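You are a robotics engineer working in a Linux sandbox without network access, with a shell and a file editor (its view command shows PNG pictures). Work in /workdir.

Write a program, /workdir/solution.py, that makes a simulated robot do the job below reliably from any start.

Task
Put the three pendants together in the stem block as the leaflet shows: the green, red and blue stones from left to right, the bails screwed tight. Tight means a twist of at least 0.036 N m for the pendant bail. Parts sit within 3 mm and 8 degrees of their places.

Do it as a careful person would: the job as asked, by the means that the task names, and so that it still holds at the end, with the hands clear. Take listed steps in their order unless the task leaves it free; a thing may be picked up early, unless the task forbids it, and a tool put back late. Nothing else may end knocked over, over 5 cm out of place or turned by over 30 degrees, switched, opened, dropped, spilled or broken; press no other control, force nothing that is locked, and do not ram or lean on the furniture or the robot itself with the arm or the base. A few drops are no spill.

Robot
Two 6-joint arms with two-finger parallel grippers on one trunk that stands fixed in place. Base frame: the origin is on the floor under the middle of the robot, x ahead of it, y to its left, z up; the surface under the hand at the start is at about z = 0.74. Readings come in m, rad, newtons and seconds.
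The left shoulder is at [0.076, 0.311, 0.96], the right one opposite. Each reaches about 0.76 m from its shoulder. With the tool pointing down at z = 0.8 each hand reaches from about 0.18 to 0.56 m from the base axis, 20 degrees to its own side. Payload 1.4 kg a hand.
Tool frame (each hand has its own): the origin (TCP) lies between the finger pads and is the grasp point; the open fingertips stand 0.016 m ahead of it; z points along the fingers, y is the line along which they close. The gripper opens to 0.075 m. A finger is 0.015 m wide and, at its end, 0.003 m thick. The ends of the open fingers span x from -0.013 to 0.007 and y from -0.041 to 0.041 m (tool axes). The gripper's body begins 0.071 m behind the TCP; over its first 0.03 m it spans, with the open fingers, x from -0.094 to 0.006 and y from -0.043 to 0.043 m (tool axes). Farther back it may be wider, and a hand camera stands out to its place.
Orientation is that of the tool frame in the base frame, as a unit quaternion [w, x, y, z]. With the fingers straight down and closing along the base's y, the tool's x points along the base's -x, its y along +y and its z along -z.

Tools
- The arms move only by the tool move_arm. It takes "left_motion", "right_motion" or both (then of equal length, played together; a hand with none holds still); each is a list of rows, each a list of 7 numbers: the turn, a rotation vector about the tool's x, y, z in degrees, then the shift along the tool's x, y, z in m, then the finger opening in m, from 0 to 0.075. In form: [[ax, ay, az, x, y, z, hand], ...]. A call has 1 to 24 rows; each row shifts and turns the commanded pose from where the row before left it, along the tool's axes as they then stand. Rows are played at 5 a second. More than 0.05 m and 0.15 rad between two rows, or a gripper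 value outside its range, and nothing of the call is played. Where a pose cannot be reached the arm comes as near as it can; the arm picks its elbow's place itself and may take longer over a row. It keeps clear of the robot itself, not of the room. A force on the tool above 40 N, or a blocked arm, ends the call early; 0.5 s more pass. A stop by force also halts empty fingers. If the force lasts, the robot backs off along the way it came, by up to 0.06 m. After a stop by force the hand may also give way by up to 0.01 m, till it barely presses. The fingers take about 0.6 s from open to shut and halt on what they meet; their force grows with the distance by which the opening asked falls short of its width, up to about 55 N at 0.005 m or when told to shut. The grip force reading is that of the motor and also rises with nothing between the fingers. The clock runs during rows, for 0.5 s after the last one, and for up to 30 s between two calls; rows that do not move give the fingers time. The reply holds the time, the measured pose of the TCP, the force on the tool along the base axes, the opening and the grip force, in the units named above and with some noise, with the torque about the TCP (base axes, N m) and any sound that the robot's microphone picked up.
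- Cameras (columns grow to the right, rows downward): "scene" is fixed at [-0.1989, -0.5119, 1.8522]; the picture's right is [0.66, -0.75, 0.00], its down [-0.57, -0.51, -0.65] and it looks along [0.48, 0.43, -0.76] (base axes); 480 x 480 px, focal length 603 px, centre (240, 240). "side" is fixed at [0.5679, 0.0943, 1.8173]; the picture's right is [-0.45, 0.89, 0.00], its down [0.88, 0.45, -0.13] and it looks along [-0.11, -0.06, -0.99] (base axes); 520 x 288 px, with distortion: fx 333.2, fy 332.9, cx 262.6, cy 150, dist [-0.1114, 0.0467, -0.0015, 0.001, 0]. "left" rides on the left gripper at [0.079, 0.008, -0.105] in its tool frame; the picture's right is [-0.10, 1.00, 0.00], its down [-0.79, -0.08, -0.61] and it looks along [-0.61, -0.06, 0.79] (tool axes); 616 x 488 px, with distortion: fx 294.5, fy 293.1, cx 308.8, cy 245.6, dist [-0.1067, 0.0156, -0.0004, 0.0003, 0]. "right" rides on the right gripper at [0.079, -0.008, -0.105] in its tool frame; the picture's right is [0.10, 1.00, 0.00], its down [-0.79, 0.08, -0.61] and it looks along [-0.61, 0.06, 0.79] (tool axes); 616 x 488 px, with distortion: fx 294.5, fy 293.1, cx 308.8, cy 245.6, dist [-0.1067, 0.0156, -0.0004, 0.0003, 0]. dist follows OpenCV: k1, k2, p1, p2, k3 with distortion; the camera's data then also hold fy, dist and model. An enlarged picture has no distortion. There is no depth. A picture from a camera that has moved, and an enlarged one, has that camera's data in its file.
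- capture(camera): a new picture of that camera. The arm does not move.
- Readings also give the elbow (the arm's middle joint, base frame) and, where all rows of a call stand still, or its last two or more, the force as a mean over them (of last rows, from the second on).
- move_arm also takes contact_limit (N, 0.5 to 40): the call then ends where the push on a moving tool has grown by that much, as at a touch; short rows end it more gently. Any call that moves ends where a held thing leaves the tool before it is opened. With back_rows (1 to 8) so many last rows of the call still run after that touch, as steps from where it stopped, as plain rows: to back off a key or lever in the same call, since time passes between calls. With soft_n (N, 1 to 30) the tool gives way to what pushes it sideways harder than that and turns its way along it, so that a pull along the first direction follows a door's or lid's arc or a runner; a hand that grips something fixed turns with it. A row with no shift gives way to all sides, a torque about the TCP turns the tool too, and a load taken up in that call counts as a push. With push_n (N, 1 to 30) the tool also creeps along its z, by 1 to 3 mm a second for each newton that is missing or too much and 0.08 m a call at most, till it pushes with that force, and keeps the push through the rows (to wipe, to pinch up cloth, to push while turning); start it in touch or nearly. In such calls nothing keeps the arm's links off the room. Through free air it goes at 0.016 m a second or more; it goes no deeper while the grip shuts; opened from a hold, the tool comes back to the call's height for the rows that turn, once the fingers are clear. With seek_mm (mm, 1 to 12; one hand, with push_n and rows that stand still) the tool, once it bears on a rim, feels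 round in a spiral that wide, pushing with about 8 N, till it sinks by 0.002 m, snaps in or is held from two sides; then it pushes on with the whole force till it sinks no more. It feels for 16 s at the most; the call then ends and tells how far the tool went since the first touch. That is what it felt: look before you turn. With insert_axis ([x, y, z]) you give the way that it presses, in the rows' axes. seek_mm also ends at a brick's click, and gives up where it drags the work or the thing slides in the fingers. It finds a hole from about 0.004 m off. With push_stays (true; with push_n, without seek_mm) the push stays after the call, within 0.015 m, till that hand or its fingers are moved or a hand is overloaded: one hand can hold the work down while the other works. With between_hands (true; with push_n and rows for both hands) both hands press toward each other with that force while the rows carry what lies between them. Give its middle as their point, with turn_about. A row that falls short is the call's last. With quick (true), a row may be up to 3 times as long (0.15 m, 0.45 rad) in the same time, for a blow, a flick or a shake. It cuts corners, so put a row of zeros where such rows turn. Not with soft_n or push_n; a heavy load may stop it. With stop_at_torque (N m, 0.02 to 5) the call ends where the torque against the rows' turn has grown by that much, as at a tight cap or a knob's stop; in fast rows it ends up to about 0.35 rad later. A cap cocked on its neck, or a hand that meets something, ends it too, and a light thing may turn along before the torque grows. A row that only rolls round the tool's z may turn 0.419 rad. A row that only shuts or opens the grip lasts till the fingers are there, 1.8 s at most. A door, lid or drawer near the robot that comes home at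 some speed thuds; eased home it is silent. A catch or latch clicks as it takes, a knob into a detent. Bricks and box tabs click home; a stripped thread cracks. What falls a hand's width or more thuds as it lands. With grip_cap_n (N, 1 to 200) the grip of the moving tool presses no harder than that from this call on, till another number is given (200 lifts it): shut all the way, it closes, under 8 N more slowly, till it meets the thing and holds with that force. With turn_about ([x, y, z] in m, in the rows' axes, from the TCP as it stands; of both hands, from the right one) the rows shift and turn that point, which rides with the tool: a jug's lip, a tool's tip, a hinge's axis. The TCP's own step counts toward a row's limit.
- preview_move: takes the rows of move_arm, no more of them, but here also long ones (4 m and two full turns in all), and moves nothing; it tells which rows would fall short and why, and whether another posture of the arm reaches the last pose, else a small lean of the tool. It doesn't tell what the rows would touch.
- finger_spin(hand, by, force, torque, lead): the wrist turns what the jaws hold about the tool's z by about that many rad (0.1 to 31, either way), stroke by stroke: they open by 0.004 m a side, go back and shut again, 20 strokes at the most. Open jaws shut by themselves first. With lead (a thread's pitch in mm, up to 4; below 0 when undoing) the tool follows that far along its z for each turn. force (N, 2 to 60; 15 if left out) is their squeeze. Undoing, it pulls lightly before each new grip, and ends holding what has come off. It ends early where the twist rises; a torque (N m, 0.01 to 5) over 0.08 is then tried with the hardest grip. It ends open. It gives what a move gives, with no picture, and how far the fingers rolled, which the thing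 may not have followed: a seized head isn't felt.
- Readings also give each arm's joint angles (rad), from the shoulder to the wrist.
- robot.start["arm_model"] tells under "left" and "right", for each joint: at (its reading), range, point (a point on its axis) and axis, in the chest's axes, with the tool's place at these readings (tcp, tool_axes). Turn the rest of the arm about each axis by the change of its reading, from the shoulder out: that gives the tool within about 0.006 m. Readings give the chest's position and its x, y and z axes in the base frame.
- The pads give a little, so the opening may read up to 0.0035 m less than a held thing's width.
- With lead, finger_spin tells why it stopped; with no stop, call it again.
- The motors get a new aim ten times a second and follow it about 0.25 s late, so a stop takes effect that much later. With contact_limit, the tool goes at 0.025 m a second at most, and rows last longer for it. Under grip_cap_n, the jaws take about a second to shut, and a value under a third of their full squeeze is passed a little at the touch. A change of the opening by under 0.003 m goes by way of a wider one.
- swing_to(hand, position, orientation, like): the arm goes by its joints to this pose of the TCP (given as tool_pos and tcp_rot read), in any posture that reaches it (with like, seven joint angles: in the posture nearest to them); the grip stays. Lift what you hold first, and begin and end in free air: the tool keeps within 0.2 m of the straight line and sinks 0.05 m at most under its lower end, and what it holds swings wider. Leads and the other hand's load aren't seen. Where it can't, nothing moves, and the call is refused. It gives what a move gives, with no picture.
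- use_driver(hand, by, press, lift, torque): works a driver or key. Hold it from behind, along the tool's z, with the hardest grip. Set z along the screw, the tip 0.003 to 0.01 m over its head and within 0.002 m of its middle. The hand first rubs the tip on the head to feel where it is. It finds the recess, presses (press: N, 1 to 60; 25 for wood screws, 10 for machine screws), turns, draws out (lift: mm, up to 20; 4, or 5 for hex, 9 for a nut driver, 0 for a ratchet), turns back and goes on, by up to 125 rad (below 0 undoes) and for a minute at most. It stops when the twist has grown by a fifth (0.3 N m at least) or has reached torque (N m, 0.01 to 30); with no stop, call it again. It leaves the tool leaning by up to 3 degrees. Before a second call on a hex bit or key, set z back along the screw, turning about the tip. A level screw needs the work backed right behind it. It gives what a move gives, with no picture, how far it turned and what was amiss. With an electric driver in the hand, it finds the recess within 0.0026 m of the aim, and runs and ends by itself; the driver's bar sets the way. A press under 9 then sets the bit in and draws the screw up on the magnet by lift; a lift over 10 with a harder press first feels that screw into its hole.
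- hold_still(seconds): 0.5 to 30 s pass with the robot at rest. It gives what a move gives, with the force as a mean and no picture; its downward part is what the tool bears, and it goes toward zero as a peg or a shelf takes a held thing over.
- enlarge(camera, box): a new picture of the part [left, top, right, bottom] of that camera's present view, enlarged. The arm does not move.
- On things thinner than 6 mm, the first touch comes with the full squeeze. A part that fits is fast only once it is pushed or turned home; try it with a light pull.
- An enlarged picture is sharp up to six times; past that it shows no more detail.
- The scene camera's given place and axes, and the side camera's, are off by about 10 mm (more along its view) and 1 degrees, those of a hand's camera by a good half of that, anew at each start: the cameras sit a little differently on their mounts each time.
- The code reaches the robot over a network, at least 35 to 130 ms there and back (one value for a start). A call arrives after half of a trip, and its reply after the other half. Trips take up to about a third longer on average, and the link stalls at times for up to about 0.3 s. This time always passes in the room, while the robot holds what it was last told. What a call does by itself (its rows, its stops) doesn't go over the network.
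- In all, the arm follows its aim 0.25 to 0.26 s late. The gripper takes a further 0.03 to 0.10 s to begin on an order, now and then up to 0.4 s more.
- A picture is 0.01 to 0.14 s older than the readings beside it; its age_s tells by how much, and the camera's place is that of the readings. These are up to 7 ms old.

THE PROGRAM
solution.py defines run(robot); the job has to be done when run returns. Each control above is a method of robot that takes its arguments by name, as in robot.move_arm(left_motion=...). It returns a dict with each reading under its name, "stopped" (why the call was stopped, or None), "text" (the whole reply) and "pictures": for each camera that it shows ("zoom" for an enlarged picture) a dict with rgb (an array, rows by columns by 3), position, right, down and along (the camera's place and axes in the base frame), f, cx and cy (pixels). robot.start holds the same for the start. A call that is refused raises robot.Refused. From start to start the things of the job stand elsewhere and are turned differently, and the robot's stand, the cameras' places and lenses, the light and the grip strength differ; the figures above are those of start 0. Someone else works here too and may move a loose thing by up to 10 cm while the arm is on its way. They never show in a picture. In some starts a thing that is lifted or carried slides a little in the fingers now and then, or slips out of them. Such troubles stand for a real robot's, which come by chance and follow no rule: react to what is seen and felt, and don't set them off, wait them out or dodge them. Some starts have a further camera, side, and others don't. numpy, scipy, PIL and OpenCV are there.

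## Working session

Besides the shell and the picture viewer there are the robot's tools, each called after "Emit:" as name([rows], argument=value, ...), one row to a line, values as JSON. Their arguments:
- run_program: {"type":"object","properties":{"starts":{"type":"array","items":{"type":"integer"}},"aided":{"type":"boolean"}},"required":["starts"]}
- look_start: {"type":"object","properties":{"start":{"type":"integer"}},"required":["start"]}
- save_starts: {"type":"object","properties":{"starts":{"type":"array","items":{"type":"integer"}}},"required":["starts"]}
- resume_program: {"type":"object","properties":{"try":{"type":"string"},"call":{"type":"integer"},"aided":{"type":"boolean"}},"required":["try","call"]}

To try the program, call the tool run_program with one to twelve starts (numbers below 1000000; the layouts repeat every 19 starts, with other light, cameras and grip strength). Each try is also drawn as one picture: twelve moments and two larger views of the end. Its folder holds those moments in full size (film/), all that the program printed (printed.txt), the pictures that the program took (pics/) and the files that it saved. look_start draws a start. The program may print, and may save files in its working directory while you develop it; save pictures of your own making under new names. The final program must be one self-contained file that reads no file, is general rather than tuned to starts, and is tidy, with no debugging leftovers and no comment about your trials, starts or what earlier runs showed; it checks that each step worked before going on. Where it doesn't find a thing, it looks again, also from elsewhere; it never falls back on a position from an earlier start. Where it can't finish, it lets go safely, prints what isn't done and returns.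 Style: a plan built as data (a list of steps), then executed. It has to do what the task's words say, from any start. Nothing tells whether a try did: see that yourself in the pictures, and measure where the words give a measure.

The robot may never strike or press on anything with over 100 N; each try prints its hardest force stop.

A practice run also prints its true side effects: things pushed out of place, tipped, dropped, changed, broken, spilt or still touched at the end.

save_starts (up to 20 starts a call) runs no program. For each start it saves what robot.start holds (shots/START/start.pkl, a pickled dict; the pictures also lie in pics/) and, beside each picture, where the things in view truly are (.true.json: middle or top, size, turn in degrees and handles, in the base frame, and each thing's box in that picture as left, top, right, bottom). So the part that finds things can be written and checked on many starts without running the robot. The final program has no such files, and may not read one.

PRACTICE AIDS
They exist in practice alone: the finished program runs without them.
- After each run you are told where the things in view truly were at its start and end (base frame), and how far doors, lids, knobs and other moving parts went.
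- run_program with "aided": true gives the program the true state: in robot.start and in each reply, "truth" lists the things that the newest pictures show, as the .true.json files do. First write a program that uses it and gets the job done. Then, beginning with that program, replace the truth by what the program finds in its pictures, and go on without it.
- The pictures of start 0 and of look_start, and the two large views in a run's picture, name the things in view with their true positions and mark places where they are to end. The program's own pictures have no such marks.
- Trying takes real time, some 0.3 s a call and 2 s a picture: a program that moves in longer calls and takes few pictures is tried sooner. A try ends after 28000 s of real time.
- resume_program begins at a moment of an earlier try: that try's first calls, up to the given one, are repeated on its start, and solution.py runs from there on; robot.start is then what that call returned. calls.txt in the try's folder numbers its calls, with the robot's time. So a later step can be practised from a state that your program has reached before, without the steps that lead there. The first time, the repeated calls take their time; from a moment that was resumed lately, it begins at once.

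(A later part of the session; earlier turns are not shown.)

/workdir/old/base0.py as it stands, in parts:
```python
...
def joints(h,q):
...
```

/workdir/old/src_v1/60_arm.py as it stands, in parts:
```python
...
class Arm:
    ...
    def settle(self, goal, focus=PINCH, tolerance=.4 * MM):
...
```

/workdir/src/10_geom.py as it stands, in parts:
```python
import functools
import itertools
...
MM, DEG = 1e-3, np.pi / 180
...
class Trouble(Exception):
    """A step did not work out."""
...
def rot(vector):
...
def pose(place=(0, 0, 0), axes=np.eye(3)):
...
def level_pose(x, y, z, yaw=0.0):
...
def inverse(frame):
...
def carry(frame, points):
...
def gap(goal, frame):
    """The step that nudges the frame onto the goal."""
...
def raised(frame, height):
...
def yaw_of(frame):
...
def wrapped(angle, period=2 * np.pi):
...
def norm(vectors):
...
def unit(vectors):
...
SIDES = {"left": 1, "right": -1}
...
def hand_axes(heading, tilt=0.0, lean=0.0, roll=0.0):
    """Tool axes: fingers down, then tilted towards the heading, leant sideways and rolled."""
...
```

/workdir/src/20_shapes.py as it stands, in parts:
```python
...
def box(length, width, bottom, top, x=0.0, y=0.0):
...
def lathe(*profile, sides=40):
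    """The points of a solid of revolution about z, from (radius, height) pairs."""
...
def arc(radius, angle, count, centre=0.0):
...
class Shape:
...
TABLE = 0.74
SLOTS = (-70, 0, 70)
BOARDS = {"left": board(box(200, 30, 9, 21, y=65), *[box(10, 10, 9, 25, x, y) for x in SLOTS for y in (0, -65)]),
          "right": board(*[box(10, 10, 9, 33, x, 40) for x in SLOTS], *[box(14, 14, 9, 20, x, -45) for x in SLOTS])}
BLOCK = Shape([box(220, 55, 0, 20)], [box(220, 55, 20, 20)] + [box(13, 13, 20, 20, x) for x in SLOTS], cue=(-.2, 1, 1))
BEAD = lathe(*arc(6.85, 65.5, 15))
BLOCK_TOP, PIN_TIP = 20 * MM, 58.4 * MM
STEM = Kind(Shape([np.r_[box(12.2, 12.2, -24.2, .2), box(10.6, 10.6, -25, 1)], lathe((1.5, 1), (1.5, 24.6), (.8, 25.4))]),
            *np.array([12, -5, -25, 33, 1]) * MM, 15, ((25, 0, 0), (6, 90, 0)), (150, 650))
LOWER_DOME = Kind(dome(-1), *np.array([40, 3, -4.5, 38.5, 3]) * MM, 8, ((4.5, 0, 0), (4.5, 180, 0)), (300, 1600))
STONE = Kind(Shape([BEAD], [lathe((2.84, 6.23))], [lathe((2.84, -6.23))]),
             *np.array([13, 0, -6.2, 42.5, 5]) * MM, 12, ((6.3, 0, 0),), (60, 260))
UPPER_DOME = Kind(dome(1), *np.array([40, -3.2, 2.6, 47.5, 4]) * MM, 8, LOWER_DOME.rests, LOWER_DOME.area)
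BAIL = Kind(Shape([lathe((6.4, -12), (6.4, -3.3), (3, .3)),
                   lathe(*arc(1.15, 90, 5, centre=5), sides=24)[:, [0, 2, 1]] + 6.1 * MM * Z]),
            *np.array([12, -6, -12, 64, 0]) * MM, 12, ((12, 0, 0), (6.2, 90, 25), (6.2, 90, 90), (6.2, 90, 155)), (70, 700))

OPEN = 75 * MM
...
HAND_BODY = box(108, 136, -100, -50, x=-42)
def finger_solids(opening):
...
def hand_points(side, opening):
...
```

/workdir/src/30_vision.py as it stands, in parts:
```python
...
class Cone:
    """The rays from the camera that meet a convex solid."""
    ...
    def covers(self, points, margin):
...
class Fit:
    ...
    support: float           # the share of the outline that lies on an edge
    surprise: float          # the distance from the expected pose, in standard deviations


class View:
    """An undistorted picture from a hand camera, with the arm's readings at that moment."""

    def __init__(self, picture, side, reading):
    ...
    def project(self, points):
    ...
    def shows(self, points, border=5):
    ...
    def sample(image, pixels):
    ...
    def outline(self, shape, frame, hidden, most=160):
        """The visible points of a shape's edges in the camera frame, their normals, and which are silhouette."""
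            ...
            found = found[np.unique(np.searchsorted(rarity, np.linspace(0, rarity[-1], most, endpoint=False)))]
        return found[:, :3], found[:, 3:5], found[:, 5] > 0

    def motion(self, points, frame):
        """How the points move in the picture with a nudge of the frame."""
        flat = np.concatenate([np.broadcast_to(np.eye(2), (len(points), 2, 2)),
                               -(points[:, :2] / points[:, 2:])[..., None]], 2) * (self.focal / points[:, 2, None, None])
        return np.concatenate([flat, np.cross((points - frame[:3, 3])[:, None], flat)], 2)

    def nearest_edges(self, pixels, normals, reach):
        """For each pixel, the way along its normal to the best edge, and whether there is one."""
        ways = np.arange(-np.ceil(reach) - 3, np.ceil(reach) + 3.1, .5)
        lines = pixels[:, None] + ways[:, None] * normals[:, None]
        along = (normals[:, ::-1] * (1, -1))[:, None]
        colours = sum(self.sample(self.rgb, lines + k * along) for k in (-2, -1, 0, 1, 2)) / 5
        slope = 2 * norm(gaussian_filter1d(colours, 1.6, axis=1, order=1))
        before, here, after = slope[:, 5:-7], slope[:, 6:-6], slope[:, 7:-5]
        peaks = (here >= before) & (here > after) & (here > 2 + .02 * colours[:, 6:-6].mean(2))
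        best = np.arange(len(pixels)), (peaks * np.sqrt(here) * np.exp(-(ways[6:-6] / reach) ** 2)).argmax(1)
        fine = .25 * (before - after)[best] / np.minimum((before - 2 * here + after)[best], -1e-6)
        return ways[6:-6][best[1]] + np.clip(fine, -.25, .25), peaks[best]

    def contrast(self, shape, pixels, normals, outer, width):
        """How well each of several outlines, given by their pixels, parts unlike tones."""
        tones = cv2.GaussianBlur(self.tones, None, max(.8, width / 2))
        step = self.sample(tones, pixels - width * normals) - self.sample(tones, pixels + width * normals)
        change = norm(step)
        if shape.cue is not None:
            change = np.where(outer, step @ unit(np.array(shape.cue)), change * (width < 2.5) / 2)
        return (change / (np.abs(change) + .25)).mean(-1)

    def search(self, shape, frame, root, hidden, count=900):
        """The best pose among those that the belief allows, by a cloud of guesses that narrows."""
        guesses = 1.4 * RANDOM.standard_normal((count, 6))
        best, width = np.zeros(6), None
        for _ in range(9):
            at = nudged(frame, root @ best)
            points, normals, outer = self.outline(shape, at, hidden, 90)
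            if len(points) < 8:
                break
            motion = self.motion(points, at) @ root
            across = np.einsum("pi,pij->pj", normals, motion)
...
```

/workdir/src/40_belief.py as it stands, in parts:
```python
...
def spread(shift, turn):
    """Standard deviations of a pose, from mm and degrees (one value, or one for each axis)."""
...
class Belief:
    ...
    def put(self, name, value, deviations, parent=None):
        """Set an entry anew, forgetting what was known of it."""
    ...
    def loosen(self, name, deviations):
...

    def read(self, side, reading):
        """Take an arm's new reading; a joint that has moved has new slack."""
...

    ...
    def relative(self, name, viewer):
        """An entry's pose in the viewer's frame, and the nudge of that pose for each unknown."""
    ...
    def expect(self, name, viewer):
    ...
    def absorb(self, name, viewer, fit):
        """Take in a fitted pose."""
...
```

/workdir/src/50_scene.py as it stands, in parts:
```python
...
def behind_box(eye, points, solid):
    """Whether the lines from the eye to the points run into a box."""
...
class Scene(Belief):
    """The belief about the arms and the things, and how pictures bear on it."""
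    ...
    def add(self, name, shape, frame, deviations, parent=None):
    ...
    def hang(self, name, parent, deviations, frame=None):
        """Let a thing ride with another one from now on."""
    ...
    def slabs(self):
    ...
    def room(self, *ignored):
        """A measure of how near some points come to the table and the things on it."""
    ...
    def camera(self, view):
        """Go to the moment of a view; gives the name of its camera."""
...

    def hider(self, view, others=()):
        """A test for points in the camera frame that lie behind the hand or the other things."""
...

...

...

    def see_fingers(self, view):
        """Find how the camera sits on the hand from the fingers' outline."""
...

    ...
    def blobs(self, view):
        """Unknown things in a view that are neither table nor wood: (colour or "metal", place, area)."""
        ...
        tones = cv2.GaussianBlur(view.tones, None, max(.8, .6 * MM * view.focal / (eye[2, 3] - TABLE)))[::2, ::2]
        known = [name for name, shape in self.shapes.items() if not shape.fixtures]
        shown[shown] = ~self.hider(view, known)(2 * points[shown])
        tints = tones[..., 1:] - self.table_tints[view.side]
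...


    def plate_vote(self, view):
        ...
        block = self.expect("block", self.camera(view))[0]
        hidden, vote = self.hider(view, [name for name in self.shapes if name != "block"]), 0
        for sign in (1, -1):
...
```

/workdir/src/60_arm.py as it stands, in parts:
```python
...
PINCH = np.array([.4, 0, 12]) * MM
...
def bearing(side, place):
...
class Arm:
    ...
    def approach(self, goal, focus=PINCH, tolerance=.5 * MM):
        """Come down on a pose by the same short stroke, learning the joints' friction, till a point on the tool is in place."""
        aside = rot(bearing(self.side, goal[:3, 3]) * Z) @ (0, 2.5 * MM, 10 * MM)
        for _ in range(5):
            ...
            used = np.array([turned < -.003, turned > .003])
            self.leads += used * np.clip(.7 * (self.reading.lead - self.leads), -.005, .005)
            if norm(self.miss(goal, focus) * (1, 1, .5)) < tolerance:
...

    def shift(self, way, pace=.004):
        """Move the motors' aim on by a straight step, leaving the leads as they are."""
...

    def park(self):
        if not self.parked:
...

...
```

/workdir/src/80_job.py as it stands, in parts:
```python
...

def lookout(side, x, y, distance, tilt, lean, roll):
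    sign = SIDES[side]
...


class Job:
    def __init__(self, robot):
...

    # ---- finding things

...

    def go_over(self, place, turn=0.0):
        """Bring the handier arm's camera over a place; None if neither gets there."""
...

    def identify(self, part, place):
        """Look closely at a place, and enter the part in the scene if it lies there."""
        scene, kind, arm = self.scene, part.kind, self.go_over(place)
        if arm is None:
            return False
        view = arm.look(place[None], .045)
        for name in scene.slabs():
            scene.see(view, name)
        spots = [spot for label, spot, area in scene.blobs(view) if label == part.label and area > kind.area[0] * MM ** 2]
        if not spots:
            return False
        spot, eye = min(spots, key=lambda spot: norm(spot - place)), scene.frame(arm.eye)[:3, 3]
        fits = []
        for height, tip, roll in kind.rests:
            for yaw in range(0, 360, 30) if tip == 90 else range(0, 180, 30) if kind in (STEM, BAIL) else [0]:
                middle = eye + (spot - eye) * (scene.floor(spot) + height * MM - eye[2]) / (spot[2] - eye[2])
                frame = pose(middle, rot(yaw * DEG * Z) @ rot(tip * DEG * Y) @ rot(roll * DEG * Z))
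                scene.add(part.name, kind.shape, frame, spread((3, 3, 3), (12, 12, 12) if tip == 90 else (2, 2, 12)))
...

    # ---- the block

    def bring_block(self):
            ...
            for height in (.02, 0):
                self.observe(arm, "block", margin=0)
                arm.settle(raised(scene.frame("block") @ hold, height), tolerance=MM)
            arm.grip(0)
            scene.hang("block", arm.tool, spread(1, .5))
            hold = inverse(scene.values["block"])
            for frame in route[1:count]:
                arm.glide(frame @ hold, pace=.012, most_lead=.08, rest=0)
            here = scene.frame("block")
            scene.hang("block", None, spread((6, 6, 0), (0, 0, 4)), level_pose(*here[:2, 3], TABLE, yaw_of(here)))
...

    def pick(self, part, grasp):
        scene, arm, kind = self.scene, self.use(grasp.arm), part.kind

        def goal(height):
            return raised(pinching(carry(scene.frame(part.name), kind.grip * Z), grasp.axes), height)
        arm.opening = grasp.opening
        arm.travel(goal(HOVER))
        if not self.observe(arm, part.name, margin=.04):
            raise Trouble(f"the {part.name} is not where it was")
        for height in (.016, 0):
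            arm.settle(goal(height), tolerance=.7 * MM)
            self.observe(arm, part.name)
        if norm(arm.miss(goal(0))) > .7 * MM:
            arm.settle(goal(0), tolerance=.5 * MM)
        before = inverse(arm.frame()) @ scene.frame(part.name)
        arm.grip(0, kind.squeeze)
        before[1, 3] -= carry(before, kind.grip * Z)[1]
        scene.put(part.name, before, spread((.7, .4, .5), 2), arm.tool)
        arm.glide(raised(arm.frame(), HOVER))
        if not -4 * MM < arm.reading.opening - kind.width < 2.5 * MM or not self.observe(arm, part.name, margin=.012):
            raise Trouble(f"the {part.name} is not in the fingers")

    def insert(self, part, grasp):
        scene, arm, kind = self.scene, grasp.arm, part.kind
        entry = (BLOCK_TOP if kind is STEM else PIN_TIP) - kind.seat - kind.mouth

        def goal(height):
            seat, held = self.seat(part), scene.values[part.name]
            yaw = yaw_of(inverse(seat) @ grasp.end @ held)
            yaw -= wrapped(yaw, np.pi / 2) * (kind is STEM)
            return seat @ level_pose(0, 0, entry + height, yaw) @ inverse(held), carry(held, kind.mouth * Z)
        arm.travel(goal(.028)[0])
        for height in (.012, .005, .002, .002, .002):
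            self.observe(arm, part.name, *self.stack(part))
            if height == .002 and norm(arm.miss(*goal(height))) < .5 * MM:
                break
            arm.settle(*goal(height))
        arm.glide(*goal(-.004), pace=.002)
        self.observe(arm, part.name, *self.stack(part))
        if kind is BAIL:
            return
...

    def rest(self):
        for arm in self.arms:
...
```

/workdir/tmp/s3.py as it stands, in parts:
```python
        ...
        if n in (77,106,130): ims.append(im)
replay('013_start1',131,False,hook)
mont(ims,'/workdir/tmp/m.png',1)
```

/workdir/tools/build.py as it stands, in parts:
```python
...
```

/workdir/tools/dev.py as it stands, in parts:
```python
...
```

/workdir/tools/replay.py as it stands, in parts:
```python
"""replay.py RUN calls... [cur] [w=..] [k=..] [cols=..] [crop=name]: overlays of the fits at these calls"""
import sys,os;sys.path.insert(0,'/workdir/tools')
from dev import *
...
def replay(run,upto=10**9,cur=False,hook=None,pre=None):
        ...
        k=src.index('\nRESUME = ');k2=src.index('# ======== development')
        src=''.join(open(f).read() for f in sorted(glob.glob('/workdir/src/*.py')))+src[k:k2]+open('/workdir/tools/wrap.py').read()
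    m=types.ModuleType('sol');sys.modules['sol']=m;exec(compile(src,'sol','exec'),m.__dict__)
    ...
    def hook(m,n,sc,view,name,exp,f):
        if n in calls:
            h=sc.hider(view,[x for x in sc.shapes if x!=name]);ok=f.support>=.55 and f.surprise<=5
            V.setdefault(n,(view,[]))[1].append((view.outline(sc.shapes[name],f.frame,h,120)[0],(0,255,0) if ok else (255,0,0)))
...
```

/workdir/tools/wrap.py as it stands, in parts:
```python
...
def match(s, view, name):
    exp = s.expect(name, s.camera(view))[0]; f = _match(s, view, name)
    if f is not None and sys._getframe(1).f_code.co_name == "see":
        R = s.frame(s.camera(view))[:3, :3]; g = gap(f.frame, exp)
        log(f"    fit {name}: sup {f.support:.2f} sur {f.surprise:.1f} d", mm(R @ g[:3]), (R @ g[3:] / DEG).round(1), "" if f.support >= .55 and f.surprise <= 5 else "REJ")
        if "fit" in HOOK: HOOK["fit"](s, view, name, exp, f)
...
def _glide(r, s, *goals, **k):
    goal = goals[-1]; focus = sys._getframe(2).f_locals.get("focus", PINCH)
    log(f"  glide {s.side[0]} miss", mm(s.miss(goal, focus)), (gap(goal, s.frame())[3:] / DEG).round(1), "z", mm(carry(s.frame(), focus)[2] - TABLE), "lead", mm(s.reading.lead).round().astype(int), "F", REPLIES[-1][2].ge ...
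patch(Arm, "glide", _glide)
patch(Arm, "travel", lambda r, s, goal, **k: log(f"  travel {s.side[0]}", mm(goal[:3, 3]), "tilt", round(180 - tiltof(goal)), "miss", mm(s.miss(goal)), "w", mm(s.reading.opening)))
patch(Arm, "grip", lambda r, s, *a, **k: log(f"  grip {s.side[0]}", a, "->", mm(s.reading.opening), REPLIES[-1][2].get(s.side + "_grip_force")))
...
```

View /workdir/tmp/m.png

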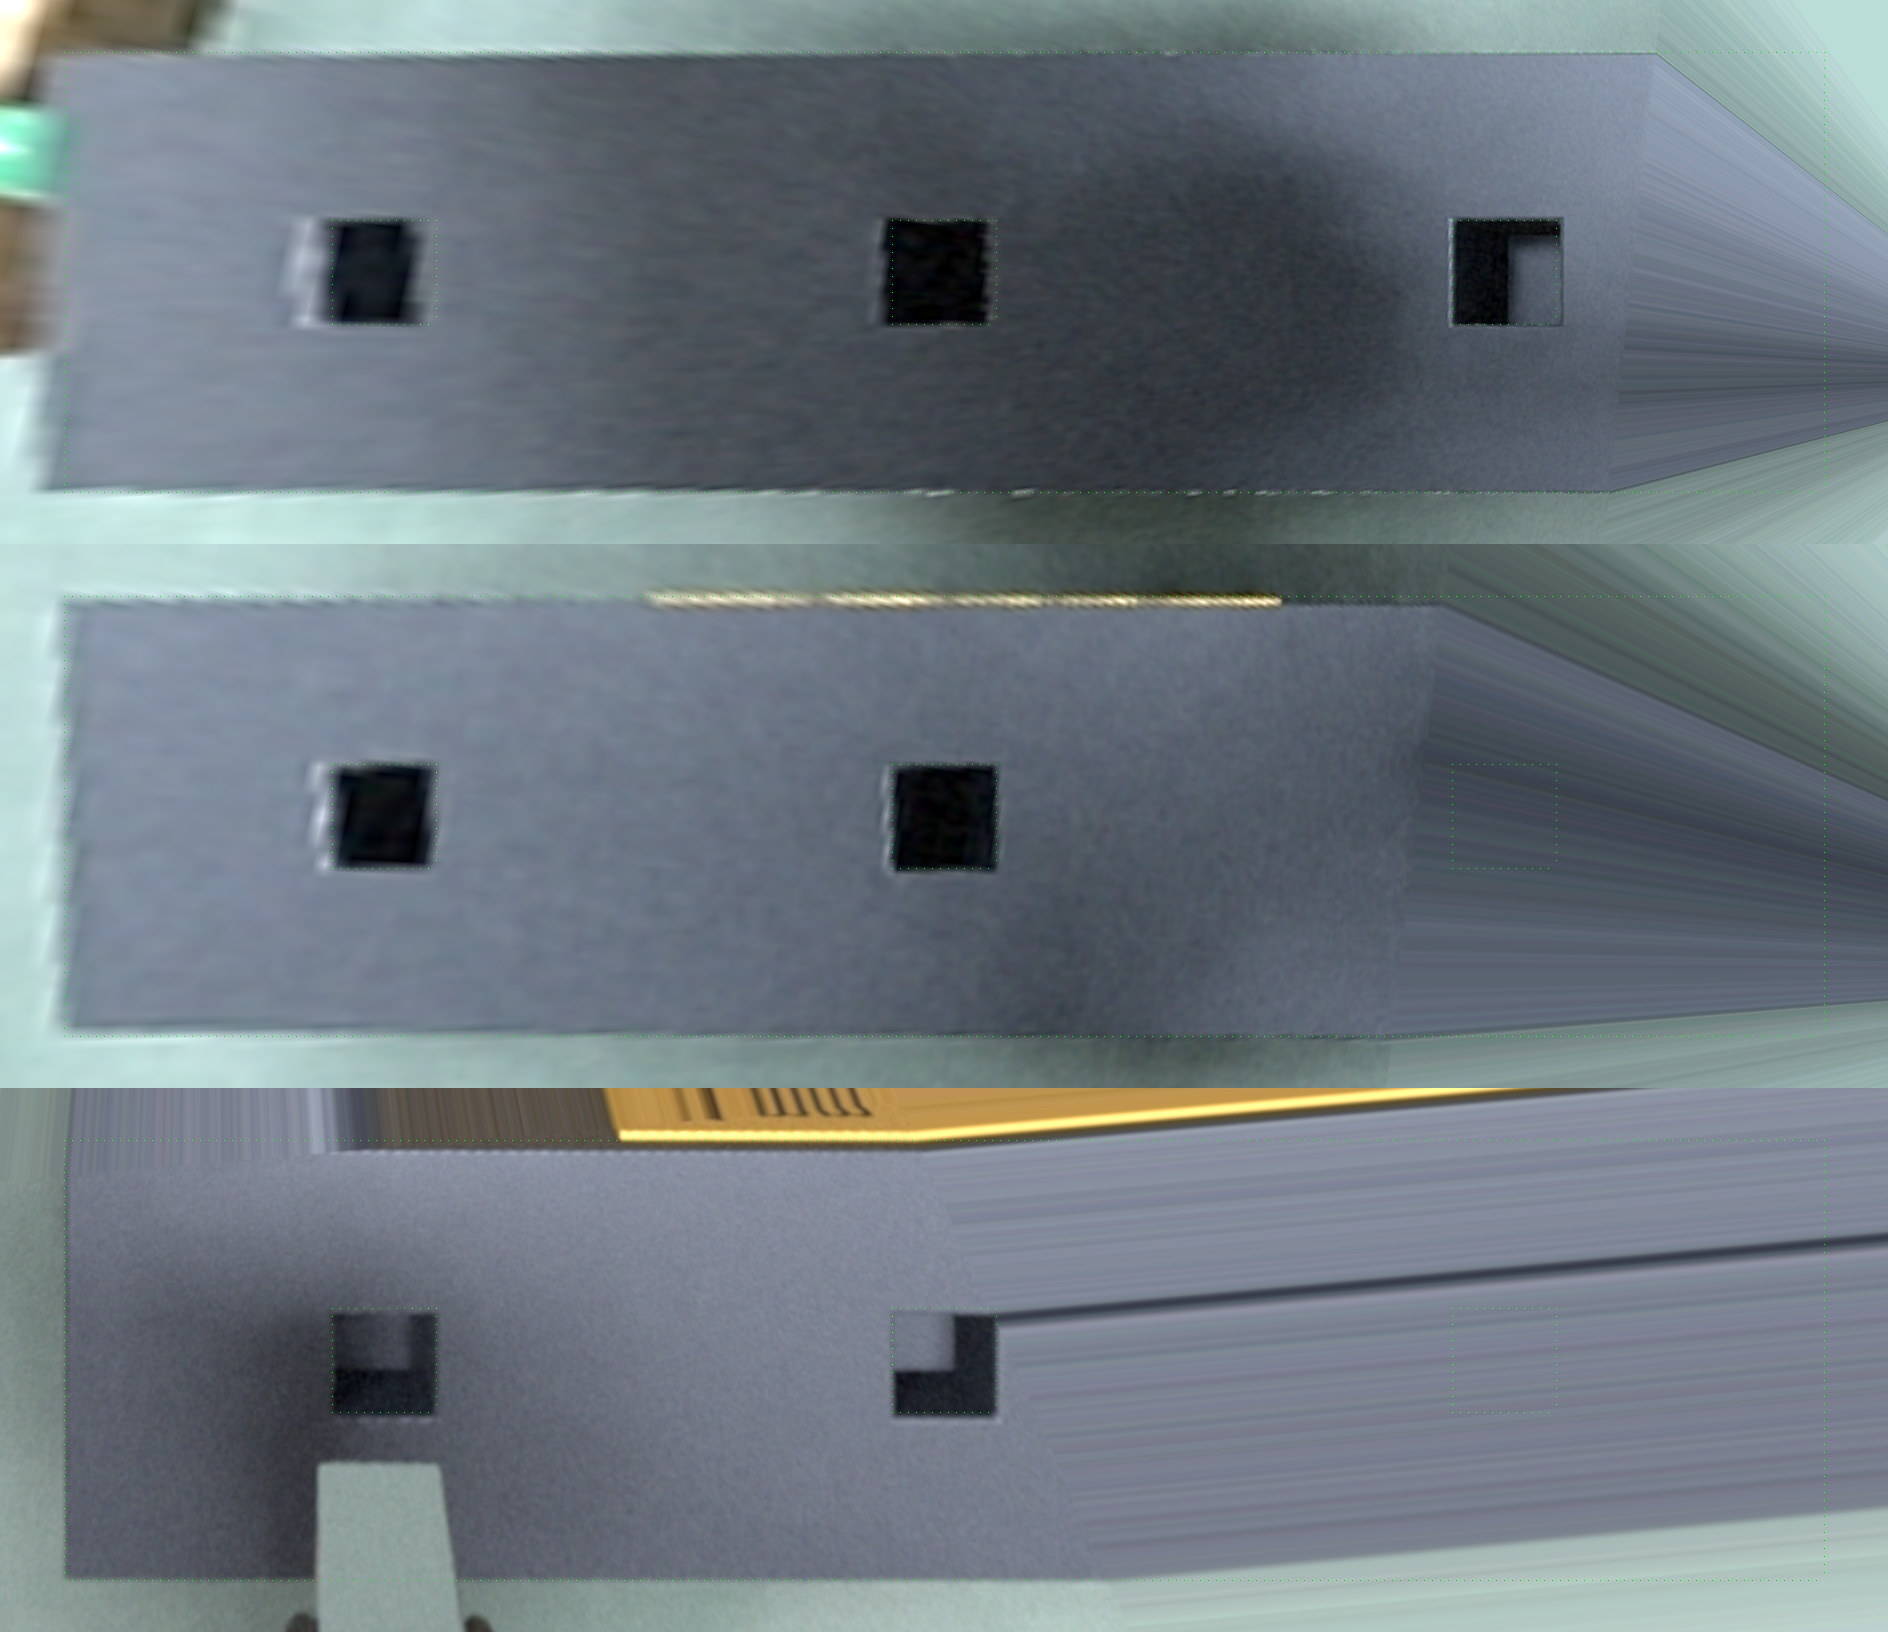

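```bash
cd /workdir && cat > tools/ed.py <<'E'
def ed(f,*pairs):
    import glob
    p=f if f.startswith('/') else glob.glob(f'/workdir/src/{f}*.py')[0];s=open(p).read()
    for a,b in zip(pairs[::2],pairs[1::2]):
        if isinstance(a,tuple):
            i=s.index(a[0]);j=s.index(a[1],i+1) if a[1] else len(s);s=s[:i]+b+s[j:]
        else:
            assert s.count(a)==1,(s.count(a),a);s=s.replace(a,b)
    open(p,'w').write(s)
E
python - <<'E'
import sys;sys.path.insert(0,'/workdir/tools')
from ed import ed
ed('20',
('BLOCK = Shape(','BLOCK_TOP,'),
'''BLOCK = Shape([box(219.7, 54.7, 0, 19.9)], [box(219.7, 54.7, 19.9, 19.9)] + [box(13.2, 13.2, 19.9, 19.9, x) for x in SLOTS],
              cue=(-.2, 1, 1), fixtures=[box(86, 3, 0, 20.5, y=-28)])
''',
'''Shape([BEAD], [lathe((2.84, 6.23))], [lathe((2.84, -6.23))])''',
'''Shape([lathe(*arc(6.65, 65, 15))], [lathe((2, 5.4))], [lathe((2, -5.4))])''',
'''+ 6.1 * MM * Z]),''','''+ 6.1 * MM * Z],
                  [lathe((6.3, -3.3))], [lathe((6.3, -12))]),''',
'''[12, -5, -25, 33, 1]) * MM, 15,''','''[12, -5, -25, 33, 1]) * MM, 40,''',
'''[40, 3, -4.5, 38.5, 3]) * MM, 8,''','''[40, 3, -4.5, 38.5, 3]) * MM, 15,''',
'''[40, -3.2, 2.6, 47.5, 4]) * MM, 8,''','''[40, -3.2, 2.6, 47.5, 4]) * MM, 15,''',
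'''[13, 0, -6.2, 42.5, 5]) * MM, 12,''','''[13, 0, -6.2, 42.5, 5]) * MM, 20,''',
'''[12, -6, -12, 64, 0]) * MM, 12,''','''[12, -6, -12, 64, 0]) * MM, 20,''',
'''FINGER]



def''','''FINGER]


def''')
ed('30',
'''    surprise: float          # the distance from the expected pose, in standard deviations
''','''    surprise: float          # the distance from the expected pose, in standard deviations

    @property
    def merit(self):
        return self.support - .01 * self.surprise ** 2
''',
'''    def motion(self''','''    def exposure(self, shape, frame, hidden):
        """The share of a shape's edges that is not hidden."""
        points = self.outline(shape, frame, lambda points: np.zeros(len(points), bool))[0]
        return np.sum(~hidden(points)) / max(len(points), 1)

    def motion(self''')
ed('40',
'''    def read(self, side''','''    @contextlib.contextmanager
    def supposing(self):
        """Whatever is put or taken in within this context is undone afterwards."""
        kept = {key: value.copy() for key, value in vars(self).items()}
        yield
        vars(self).update(kept)

    def read(self, side''')
ed('10','import functools','import contextlib\nimport functools')
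ed('50',
('    def hider(self','    def see_fingers'),
'''    def hider(self, view, others=(), own=None):
        """A test for points in the camera frame that lie behind the hand, the other things or a thing's own fixtures."""
        world = inverse(self.frame(self.camera(view)))
        tool = inverse(self.values[view.side, "camera"])
        hand = [Cone(carry(tool, solid)) for solid in finger_solids(view.reading.opening) + [HAND_BODY]]
        things, boxes = [], []
        for name in others:
            frame, shape = world @ self.frame(name), self.shapes[name]
            solids = shape.solids if name != own else ()
            if shape.fixtures:
                boxes += [(inverse(frame), solid) for solid in (*solids, *shape.fixtures)]
            elif view.shows(frame[:3, 3], -200):
                things += [Cone(carry(frame, solid)) for solid in solids]

        def hidden(points):
            covered = np.any([cone.covers(points, .004 + 2 / view.focal) for cone in hand], 0)
            for cone in things:
                covered |= cone.covers(points, 2 / view.focal) & (norm(points) > cone.distance)
            for back, solid in boxes:
                covered |= behind_box(back[:3, 3], carry(back, points), solid)
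            return covered
        return hidden

    def exposure(self, view, name):
        """The share of a thing that a view should show."""
        frame = self.relative(name, self.camera(view))[0]
        return view.exposure(self.shapes[name], frame, self.hider(view, self.shapes, name)) * view.shows(frame[:3, 3])

    def match(self, view, name):
        """Fit a thing in a view; None if too little of it shows."""
        return view.fit(self.shapes[name], *self.expect(name, self.camera(view)), self.hider(view, self.shapes, name))

    def see(self, view, name, play=None):
        """Fit a thing, which may have moved by some play, and take the result in. Gives its merit; zero if it is not there."""
        fit = self.match(view, name)
        if play is not None and fit and fit.merit < .93:
            with self.supposing():
                self.loosen(name, play)
                moved = self.match(view, name)
            if moved and moved.merit > max(.65, fit.merit + .06):
                self.loosen(name, play)
                fit = moved
        if fit is None or fit.merit < .5:
            return 0
        self.absorb(name, self.camera(view), fit)
        return fit.merit

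''',
'''        known = [name for name, shape in self.shapes.items() if not shape.fixtures]
''','''        known = [name for name, shape in self.shapes.items() if shape not in BOARDS.values()]
''',
'''        return found


    def plate''','''        return found

    def resting_poses(self, view, kind, spot):
        """The poses in which a part may lie on the line of sight to a spot, each with its deviations."""
        eye = self.frame(self.camera(view))[:3, 3]
        for floor, (height, tip, roll) in itertools.product(TABLE + FLOORS, kind.rests):
            middle = eye + (spot - eye) * (floor + height * MM - eye[2]) / (spot[2] - eye[2])
            if any(abs(self.floor(middle + 6 * MM * way) - floor) < 2 * MM for way in (X, -X, Y, -Y)):
                for yaw in range(0, 360, 30) if tip == 90 else range(0, 180, 30) if kind in (STEM, BAIL) else [0]:
                    yield (pose(middle, rot(yaw * DEG * Z) @ rot(tip * DEG * Y) @ rot(roll * DEG * Z)),
                           spread((4, 4, .5), 12 if tip == 90 else (.5, .5, 12)))

    def bore_axes(self, views, name):
        """Axes with z along a stone's bore, from the dark spot on it."""
        ring, place = lathe((1, 0), sides=12) / MM, self.frame(name)[:3, 3]
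        probes = np.r_[1.2 * ring + 5.4 * Z, 3.3 * ring + 5.8 * Z] * MM
        turns = np.array([rot(np.array([x, y, 0]) * DEG) for x in range(-100, 101, 4) for y in range(-100, 101, 4) if np.hypot(x, y) < 102])
        darkness = np.zeros(len(turns))
        for view, end in itertools.product(views, (1, -1)):
            eye = self.frame(self.camera(view))
            points = carry(inverse(eye), place + end * probes @ turns.transpose(0, 2, 1))
            light = np.log(view.sample(cv2.GaussianBlur(view.rgb.max(-1), None, 1), view.project(points)) + 5)
            step = np.clip(np.percentile(light[:, 12:] - light[:, :12], 25, axis=1), -.1, .4)
            shown = ~self.hider(view, self.shapes, name)(points.mean(1))
            darkness += step * shown * np.clip(4 * end * turns[:, :, 2] @ unit(eye[:3, 3] - place) - 1, 0, 1)
        best = turns[darkness.argmax()]
        return best if best[2, 2] < np.cos(15 * DEG) else np.eye(3)

    def discover(self, views, name, kind, seeds):
        """Enter a part in the likeliest of some poses, if the views bear one of them out."""
        def enter(seed, views):
            self.add(name, kind.shape, *seed)
            return np.mean([self.see(view, name) for view in views if self.exposure(view, name) > .5] or 0)

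        def merit(seed, views):
            with self.supposing():
                return enter(seed, views)
        seeds = sorted(seeds, key=lambda seed: -merit(seed, views[:1]))[:5]
        best, seed = max(((merit(seed, views), seed) for seed in seeds), key=lambda pair: pair[0], default=(0, None))
        if best < .55:
            return False
        enter(seed, views)
        if kind is STONE:
            axes = self.bore_axes(views, name)
            enter((pose(self.frame(name)[:3, 3], axes), spread((1, 1, .5), .5 if axes[2, 2] == 1 else 5)), views)
        return True

    def plate''',
'''self.hider(view, [name for name in self.shapes if name != "block"])''','''self.hider(view, self.shapes.keys() - {"block"})''')
ed('20','SLOTS = (','FLOORS = np.array([0, 9, 20.5]) * MM\nSLOTS = (')
ed('80',
('class Job:','    # ---- finding'),
'''def vantage(arm, place, height, lean=0, roll=0):
    """A pose from which a hand looks at a place."""
    for tilt in range(15, 55, 5):
        axes = hand_axes(bearing(arm.side, place), tilt * DEG, lean * DEG, roll * DEG)
        tool = pose(place + axes[:, 2] * (TABLE + height - place[2]) / axes[2, 2], axes)
        if arm.joints_for(tool, .05) is not None:
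            break
    return tool


class Job:
    def __init__(self, robot):
        self.robot, self.scene = robot, Scene()
        self.arms = [Arm(robot, self.scene, side) for side in SIDES]
        self.mounted = []

    def use(self, arm):
        """Get the other arm out of the way."""
        for other in self.arms:
            if other is not arm:
                other.park()
        return arm

    def arm_for(self, place):
        return self.use(max(self.arms, key=lambda arm: SIDES[arm.side] * place[1] - .08 * arm.parked))

    def observe(self, arm, *names, margin=.025):
        """Look at some things and what is round them; tells whether the first of them is there."""
        scene = self.scene
        view = arm.look(np.concatenate([scene.points(name) for name in names]), margin)
        merits = [scene.see(view, name, IN_HAND if scene.parents[name] == arm.tool else AT_REST) for name in names]
        for name in scene.slabs():
            if name not in names:
                scene.see(view, name)
        return merits[0] > 0

''',
('    def go_over','    # ---- the block'),
'''    def identify(self, part, place):
        """Look closely at a place from two sides, and enter the part in the scene if it lies there."""
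        scene, arm, views = self.scene, self.arm_for(place), []
        first = 1 if arm.reading.joints[5] > 0 else -1
        for sign in (first, -first):
            arm.travel(vantage(arm, place, .105, 10 * sign, 55 * sign))
            views.append(arm.look(place[None], .05))
            for name in scene.slabs():
                scene.see(views[-1], name)
        for order in (views, views[::-1]):
            spots = [spot for label, spot, area in scene.blobs(order[0]) if label == part.label and area > part.kind.area[0] * MM ** 2]
            for spot in sorted(spots, key=lambda spot: norm(spot - place))[:1]:
                if scene.discover(order, part.name, part.kind, scene.resting_poses(order[0], part.kind, spot)):
                    return True
        return False

''',
'''                self.observe(arm, "block", margin=0)
                arm.settle(raised(scene.frame("block") @ hold, height), tolerance=MM)
            arm.grip(0)
''','''                if not self.observe(arm, "block", margin=0):
                    raise Trouble("the block is not where it was")
                arm.glide(raised(scene.frame("block") @ hold, height))
            arm.grip(0)
''',
'''            for frame in route[1:count]:
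                arm.glide(frame @ hold, pace=.012, most_lead=.08, rest=0)
''','''            for frame in route[1:count]:
                arm.play([arm.joints_near(frame @ hold) + np.clip(.8 * arm.reading.lead, -.08, .08)], pace=.012, rest=0)
''',
('    def pick(self','    def rest(self'),
'''    def pick(self, part, grasp):
        scene, arm, kind = self.scene, self.use(grasp.arm), part.kind

        def goal(height):
            return raised(pinching(carry(scene.frame(part.name), kind.grip * Z), grasp.axes), height)

        def check():
            if not self.observe(arm, part.name):
                raise Trouble(f"the {part.name} is not where it was")
        arm.opening = grasp.opening
        arm.travel(goal(HOVER))
        check()
        arm.glide(goal(.014))
        check()
        arm.approach(goal(0), tolerance=1.1 * MM)
        check()
        before = inverse(arm.frame()) @ scene.frame(part.name)
        arm.grip(0, kind.squeeze)
        before[1, 3] -= carry(before, kind.grip * Z)[1]
        scene.put(part.name, before, spread((.7, .4, .5), (1.5, 1.5, 2)), arm.tool)
        arm.glide(raised(arm.frame(), HOVER))
        self.check_held(arm, part)

    def check_held(self, arm, part, *others):
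        if not -4 * MM < arm.reading.opening - part.kind.width < 2.5 * MM or not self.observe(arm, part.name, *others, margin=.015):
            raise Trouble(f"the {part.name} is not in the fingers")

    def insert(self, part, grasp):
        scene, arm, kind = self.scene, grasp.arm, part.kind
        entry = (BLOCK_TOP if kind is STEM else PIN_TIP) - kind.seat - kind.mouth

        def goal(height, aside=(0, 0)):
            seat, held = self.seat(part), scene.values[part.name]
            yaw = yaw_of(inverse(seat) @ grasp.end @ held)
            yaw -= wrapped(yaw, np.pi / 2) * (kind is STEM)
            tool = seat @ level_pose(0, 0, entry + height, yaw) @ inverse(held)
            return pose(aside[0] * np.cross(tool[:3, 1], Z) + aside[1] * tool[:3, 1]) @ tool, carry(held, kind.mouth * Z)

        def check():
            self.check_held(arm, part, *self.stack(part))
        arm.travel(goal(.028)[0])
        check()
        for aside in TRIES:
            arm.glide(goal(.012)[0])
            check()
            arm.approach(*goal(.003, aside), tolerance=.7 * MM)
            check()
            if norm(arm.miss(*goal(.003, aside))[:2]) > .8 * MM:
                arm.approach(*goal(.003, aside), tolerance=.7 * MM)
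            arm.sink(-arm.miss(*goal(kind.let_go - entry))[2])
            check()
            if arm.miss(*goal(0))[2] > (entry - kind.let_go) / 2:
                return
            arm.glide(raised(arm.frame(), arm.miss(*goal(.006))[2]))
        raise Trouble(f"the {part.name} does not go in")

    def mount(self, part):
        scene, kind = self.scene, part.kind
        grasp = best_grasp(scene, self.arms, part.name, kind, seating(scene, part.name, kind, self.seat(part)))
        if grasp is None:
            raise Trouble(f"no hand can take the {part.name}")
        arm = grasp.arm
        self.pick(part, grasp)
        self.insert(part, grasp)
        if kind is BAIL:
            self.screw(arm, part)
        seat, here = self.seat(part), scene.frame(part.name)
        arm.grip(kind.width + 8 * MM)
        scene.hang(part.name, "block" if kind is STEM else self.stack(part)[0], spread((.4, .4, .5), 1),
                   seat @ level_pose(0, 0, 0, yaw_of(inverse(seat) @ here)))
        arm.glide(raised(arm.frame(), HOVER))
        if not self.observe(arm, part.name, *self.stack(part)):
            raise Trouble(f"the {part.name} is not in its place")
        self.mounted.append(part)

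    def screw(self, arm, part):
        arm.note(self.robot.finger_spin(hand=arm.side, by=20, force=10, torque=.05, lead=1))

''',
'''def lookout(''','''IN_HAND, AT_REST = spread((2.5, .3, 2.5), (1.5, 7, 1.5)), spread((2, 2, .5), (1, 1, 3))
TRIES = np.array([(0, 0), (0, 0), (1, 0), (-1, 0), (0, 1), (0, -1), (2, 0), (-2, 0)]) * MM


def lookout(''')
ed('60',
'''np.clip(.7 * (self''','''np.clip(.4 * (self''',
'''(0, 2.5 * MM, 10 * MM)''','''(0, 2 * MM, 10 * MM)''',
('    def shift(self','    def park'),
'''    def sink(self, depth):
        """Go straight down in short steps, till the tool is held back."""
        start = self.frame()
        lead = self.command - self.joints_near(start)
        for drop in np.linspace(0, depth, 2 + int(depth / .006))[1:]:
            self.play([self.joints_near(raised(start, -drop)) + lead], pace=.004)
            if self.miss(raised(start, -drop))[2] < -3.5 * MM:
                return

''')
ed('/workdir/tools/wrap.py',
'''"" if f.support >= .55 and f.surprise <= 5 else "REJ")''','''"" if f.merit >= .5 else "REJ")''',
'''    if f is not None and sys._getframe(1).f_code.co_name == "see":''','''    if sys._getframe(2).f_code.co_name == "enter" and sys._getframe(3).f_code.co_name == "merit": return f
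    if f is not None and sys._getframe(1).f_code.co_name == "see":''',
'''patch(Arm, "travel"''','''def _play(r, s, *a, **k):
    f = sys._getframe(2)
    if f.f_code.co_name == "sink": log("  sink", mm(f.f_locals["drop"]), "went", -mm(s.miss(f.f_locals["start"])), "F", REPLIES[-1][2].get(s.side + "_force"))
patch(Arm, "play", _play)
def _held(r, s, arm, part, *others):
    f = sys._getframe(3)
    if f.f_code.co_name == "insert": log("   mouth off", -mm(arm.miss(*f.f_locals["goal"](0))), (gap(f.f_locals["goal"](0)[0], arm.frame())[3:] / DEG).round(1))
patch(Job, "check_held", _held)
patch(Arm, "travel"''',
'''sys._getframe(2).f_locals.get("focus", PINCH)''','''sys._getframe(2).f_locals.get("focus", PINCH)''')
ed('/workdir/tools/replay.py','''h=sc.hider(view,[x for x in sc.shapes if x!=name]);ok=f.support>=.55 and f.surprise<=5''','''h=sc.hider(view,sc.shapes,name);ok=f.merit>=.5''')
E
cat > tmp/x2.py <<'E'
def watcher(arm, p, d, D, alpha=12, avoid=None):
    """tool pose whose camera sees p along d at distance D"""
    best = None
    for r in range(-40, 41, 10):
        a = unit(np.array(d, float)); right = unit(np.cross(Z, a)); C = np.c_[right, np.cross(a, right), a] @ rot(r * DEG * Z) @ rot(-alpha * DEG * X)
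        T = pose(p - D * a, C) @ inverse(arm.scene.values[arm.eye])
        if arm.joints_for(T, .04) is not None and (best is None or abs(r) < best[0]): best = abs(r), T
    return best and best[1]
def show(r, job, part, grasp):
    if part.slot: return
    arm = grasp.arm; other = [a for a in job.arms if a is not arm][0]; sg = SIDES[arm.side]; sc = job.scene
    p = np.array([.34, .07 * sg, .9])
    arm.travel(pinching(p, hand_axes(-sg * 80 * DEG, 0)))
    T = watcher(other, p, (.17, sg, -.05), .185)
    if T is None: log("no watcher"); return
    other.opening = OPEN; other.travel(T)
    held = sc.values[part.name]
    for tip in (0, 45):
        arm.travel(pinching(p, hand_axes(-sg * 80 * DEG, tip * DEG - np.arcsin(held[0, 2]))))
        v = other.look(sc.points(part.name), .005); log("SHOW", part.name, tip)
        pickle.dump((v.rgb.astype(np.uint8), v.focal, v.centre, sc.relative(part.name, sc.camera(v))[0]), open(f"show_{part.name.replace(' ', '_')}_{tip}.pkl", "wb"))
    other.park()
patch(Job, "pick", show)
def side(r, job, part):
    arm = [a for a in job.arms if not a.parked][0]; sc = job.scene; p = job.seat(part)[:3, 3]; b = bearing(arm.side, p)
    for turn in (0, 20, -20, 40, -40, 60, -60):
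        T = watcher(arm, p, (np.cos(b + turn * DEG), np.sin(b + turn * DEG), -.1), .17, alpha=14)
        if T is not None and sc.room()(carry(T, hand_points(arm.side, OPEN))) > .015 and carry(T, hand_points(arm.side, OPEN))[:, 0].min() > .2: break
    else: log("no side view"); return
    arm.opening = OPEN; arm.travel(T); v = arm.look(sc.points(part.name), .02); log("SIDE", part.name)
    pickle.dump((v.rgb.astype(np.uint8), v.focal, v.centre, sc.relative(part.name, sc.camera(v))[0]), open(f"side_{part.name.replace(' ', '_')}.pkl", "wb"))
patch(Job, "mount", side)
E
python tools/build.py steps='[0,1,2,3,6,9,12,15,18]' extra=tmp/x2.py
```

```text
1509 lines
```

```bash
cd /workdir && python - <<'E'
import sys;sys.path.insert(0,'/workdir/tools')
from replay import *
m=replay('013_start1',52,True)
print('\n'.join(l[:120] for l in m.TXT[-48:]))
E
```

```text
diverged at 52
  49     fit block: sup 0.80 sur 0.6 d [0.2 0.1 0.1] [ 0. -0. -0.] 
  49     fit left board: sup 1.00 sur 0.7 d [ 0.5 -0.1  0.2] [-0.  -0.1  0.1] 
  49     fit block: sup 0.77 sur 1.2 d [ 0.4 -0.   0.3] [-0.  0. -0.] 
  49     fit left board: sup 0.91 sur 0.7 d [-0.3  0.4 -0.2] [-0.1  0.   0.1] 
  49     fit right board: sup 0.79 sur 1.8 d [-1.7  0.5  1.3] [-0.1 -0.1 -0.1] 
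  49     fit block: sup 0.77 sur 0.7 d [ 0.3 -0.1 -0. ] [-0. -0. -0.] 
  49     fit left board: sup 0.97 sur 0.5 d [-0.3  0.4  0.1] [ 0. -0.  0.] 
  49     fit right board: sup 0.96 sur 1.0 d [-0.4 -0.3  0.4] [-0.   0.  -0.1] 
  49     fit block: sup 0.78 sur 0.6 d [-0.   0.1 -0.1] [-0.  0. -0.] 
  49     fit left board: sup 0.91 sur 1.8 d [ 0.2 -1.3 -0.5] [-0.1  0.  -0.3] 
  49     fit right board: sup 0.74 sur 0.8 d [-0.4 -0.2 -0.2] [ 0.  0. -0.] 
  49     fit block: sup 0.80 sur 0.6 d [ 0.1 -0.1  0. ] [ 0. -0. -0.] 
  49     fit left board: sup 0.56 sur 1.1 d [0.  0.1 0.1] [-0.1 -0.1  0.1] 
  49     fit right board: sup 0.98 sur 1.4 d [ 0.1 -0.2  1.1] [-0.1 -0.   0. ] 
  49     fit block: sup 0.73 sur 0.5 d [-0.1 -0.  -0. ] [ 0.  0. -0.] 
  49     fit left board: sup 0.97 sur 1.1 d [-0.4 -0.5  0.1] [-0. -0.  0.] 
  49     fit right board: sup 0.99 sur 0.5 d [ 0.1 -0.1  0.1] [-0.  0.  0.] 
  49     fit block: sup 0.76 sur 0.4 d [-0.  0. -0.] [ 0.  0. -0.] 
  49     fit right board: sup 1.00 sur 0.3 d [ 3.2  4.3 -0.2] [0.1 0.  0.7] 
  49     fit left board: sup 0.98 sur 0.4 d [-0.3  0.  -0.6] [-0.1  0.1  0. ] 
  49     fit block: sup 0.83 sur 0.9 d [-0.1  0.1  0.2] [-0. -0.  0.] 
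  49     fit right board: sup 0.99 sur 0.8 d [1.1 1.  0.1] [-0.1 -0.4  0.2] 
  49     fit right board: sup 0.91 sur 0.7 d [ 0.2 -0.8 -0.2] [-0.1  0.  -0.1] 
  49     fit left board: sup 0.55 sur 1.3 d [ 0.3 -0.1  1.6] [ 0.1 -0.  -0. ] 
  49     fit block: sup 0.93 sur 2.2 d [-0.4  0.3  0.1] [-0.1 -0.   0.1] 
  49     fit right board: sup 0.96 sur 1.0 d [ 0.4 -0.7 -0.2] [ 0.   0.  -0.2] 
  49     fit left board: sup 1.00 sur 1.3 d [ 0.1  0.1 -1.5] [-0.1  0.   0. ] 
  49     fit block: sup 0.86 sur 0.7 d [-0.1  0.   0.1] [-0. -0.  0.] 
  49     fit right board: sup 1.00 sur 0.4 d [0.3 0.  0.1] [ 0.  -0.  -0.1] 
  49     fit block: sup 0.77 sur 2.3 d [-0.3 -0.   1. ] [0. 0. 0.] 
  49     fit right board: sup 1.00 sur 1.7 d [-0.3 -1.5 -0.1] [-0.   0.  -0.2] 
  49     fit left board: sup 0.98 sur 2.2 d [0.  0.1 2.6] [ 0.3 -0.  -0. ] 
  49     fit block: sup 0.90 sur 2.3 d [ 0.4  0.4 -0. ] [-0. -0.  0.] 
  49     fit right board: sup 1.00 sur 1.0 d [-0.3  0.8 -0.3] [-0.   0.   0.1] 
  49     fit left board: sup 0.95 sur 2.1 d [-0.8  0.3  1.1] [ 0.1 -0.1  0.1] 
  49     fit block: sup 0.90 sur 1.3 d [0.2 0.2 0. ] [-0. -0.  0.] 
  49     fit right board: sup 1.00 sur 0.6 d [-0.3  0.1 -0.3] [ 0.   0.1 -0. ] 
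  49     fit left board: sup 0.95 sur 1.0 d [-0.3  0.1  0.7] [0.1 0.  0. ] 
  49     fit block: sup 0.89 sur 1.3 d [0.1 0.1 0. ] [-0. -0. -0.] 
  49     fit right board: sup 1.00 sur 0.9 d [-0.8 -0.3 -0.6] [-0.   0.1 -0. ] 
  49     fit left board: sup 1.00 sur 2.4 d [-0.9  0.3  1. ] [ 0.1 -0.   0.1] 
  49     fit block: sup 0.80 sur 1.6 d [0.1 0.2 0.2] [-0.1 -0.1 -0. ] 
  49     fit right board: sup 1.00 sur 0.9 d [-0.7  0.4 -0.3] [ 0.  0. -0.] 
  49     fit left board: sup 0.98 sur 0.8 d [-0.3  0.1  0.3] [ 0. -0.  0.] 
  49     fit block: sup 0.88 sur 0.8 d [0.1 0.  0. ] [-0. -0. -0.] 
  49 STEP 1 find the parts t 37.6
  50   travel r [ 250. -420.  950.] tilt 0 miss [ 3.6 -1.   0.6] w 75.1
  51 END cpu 8
```

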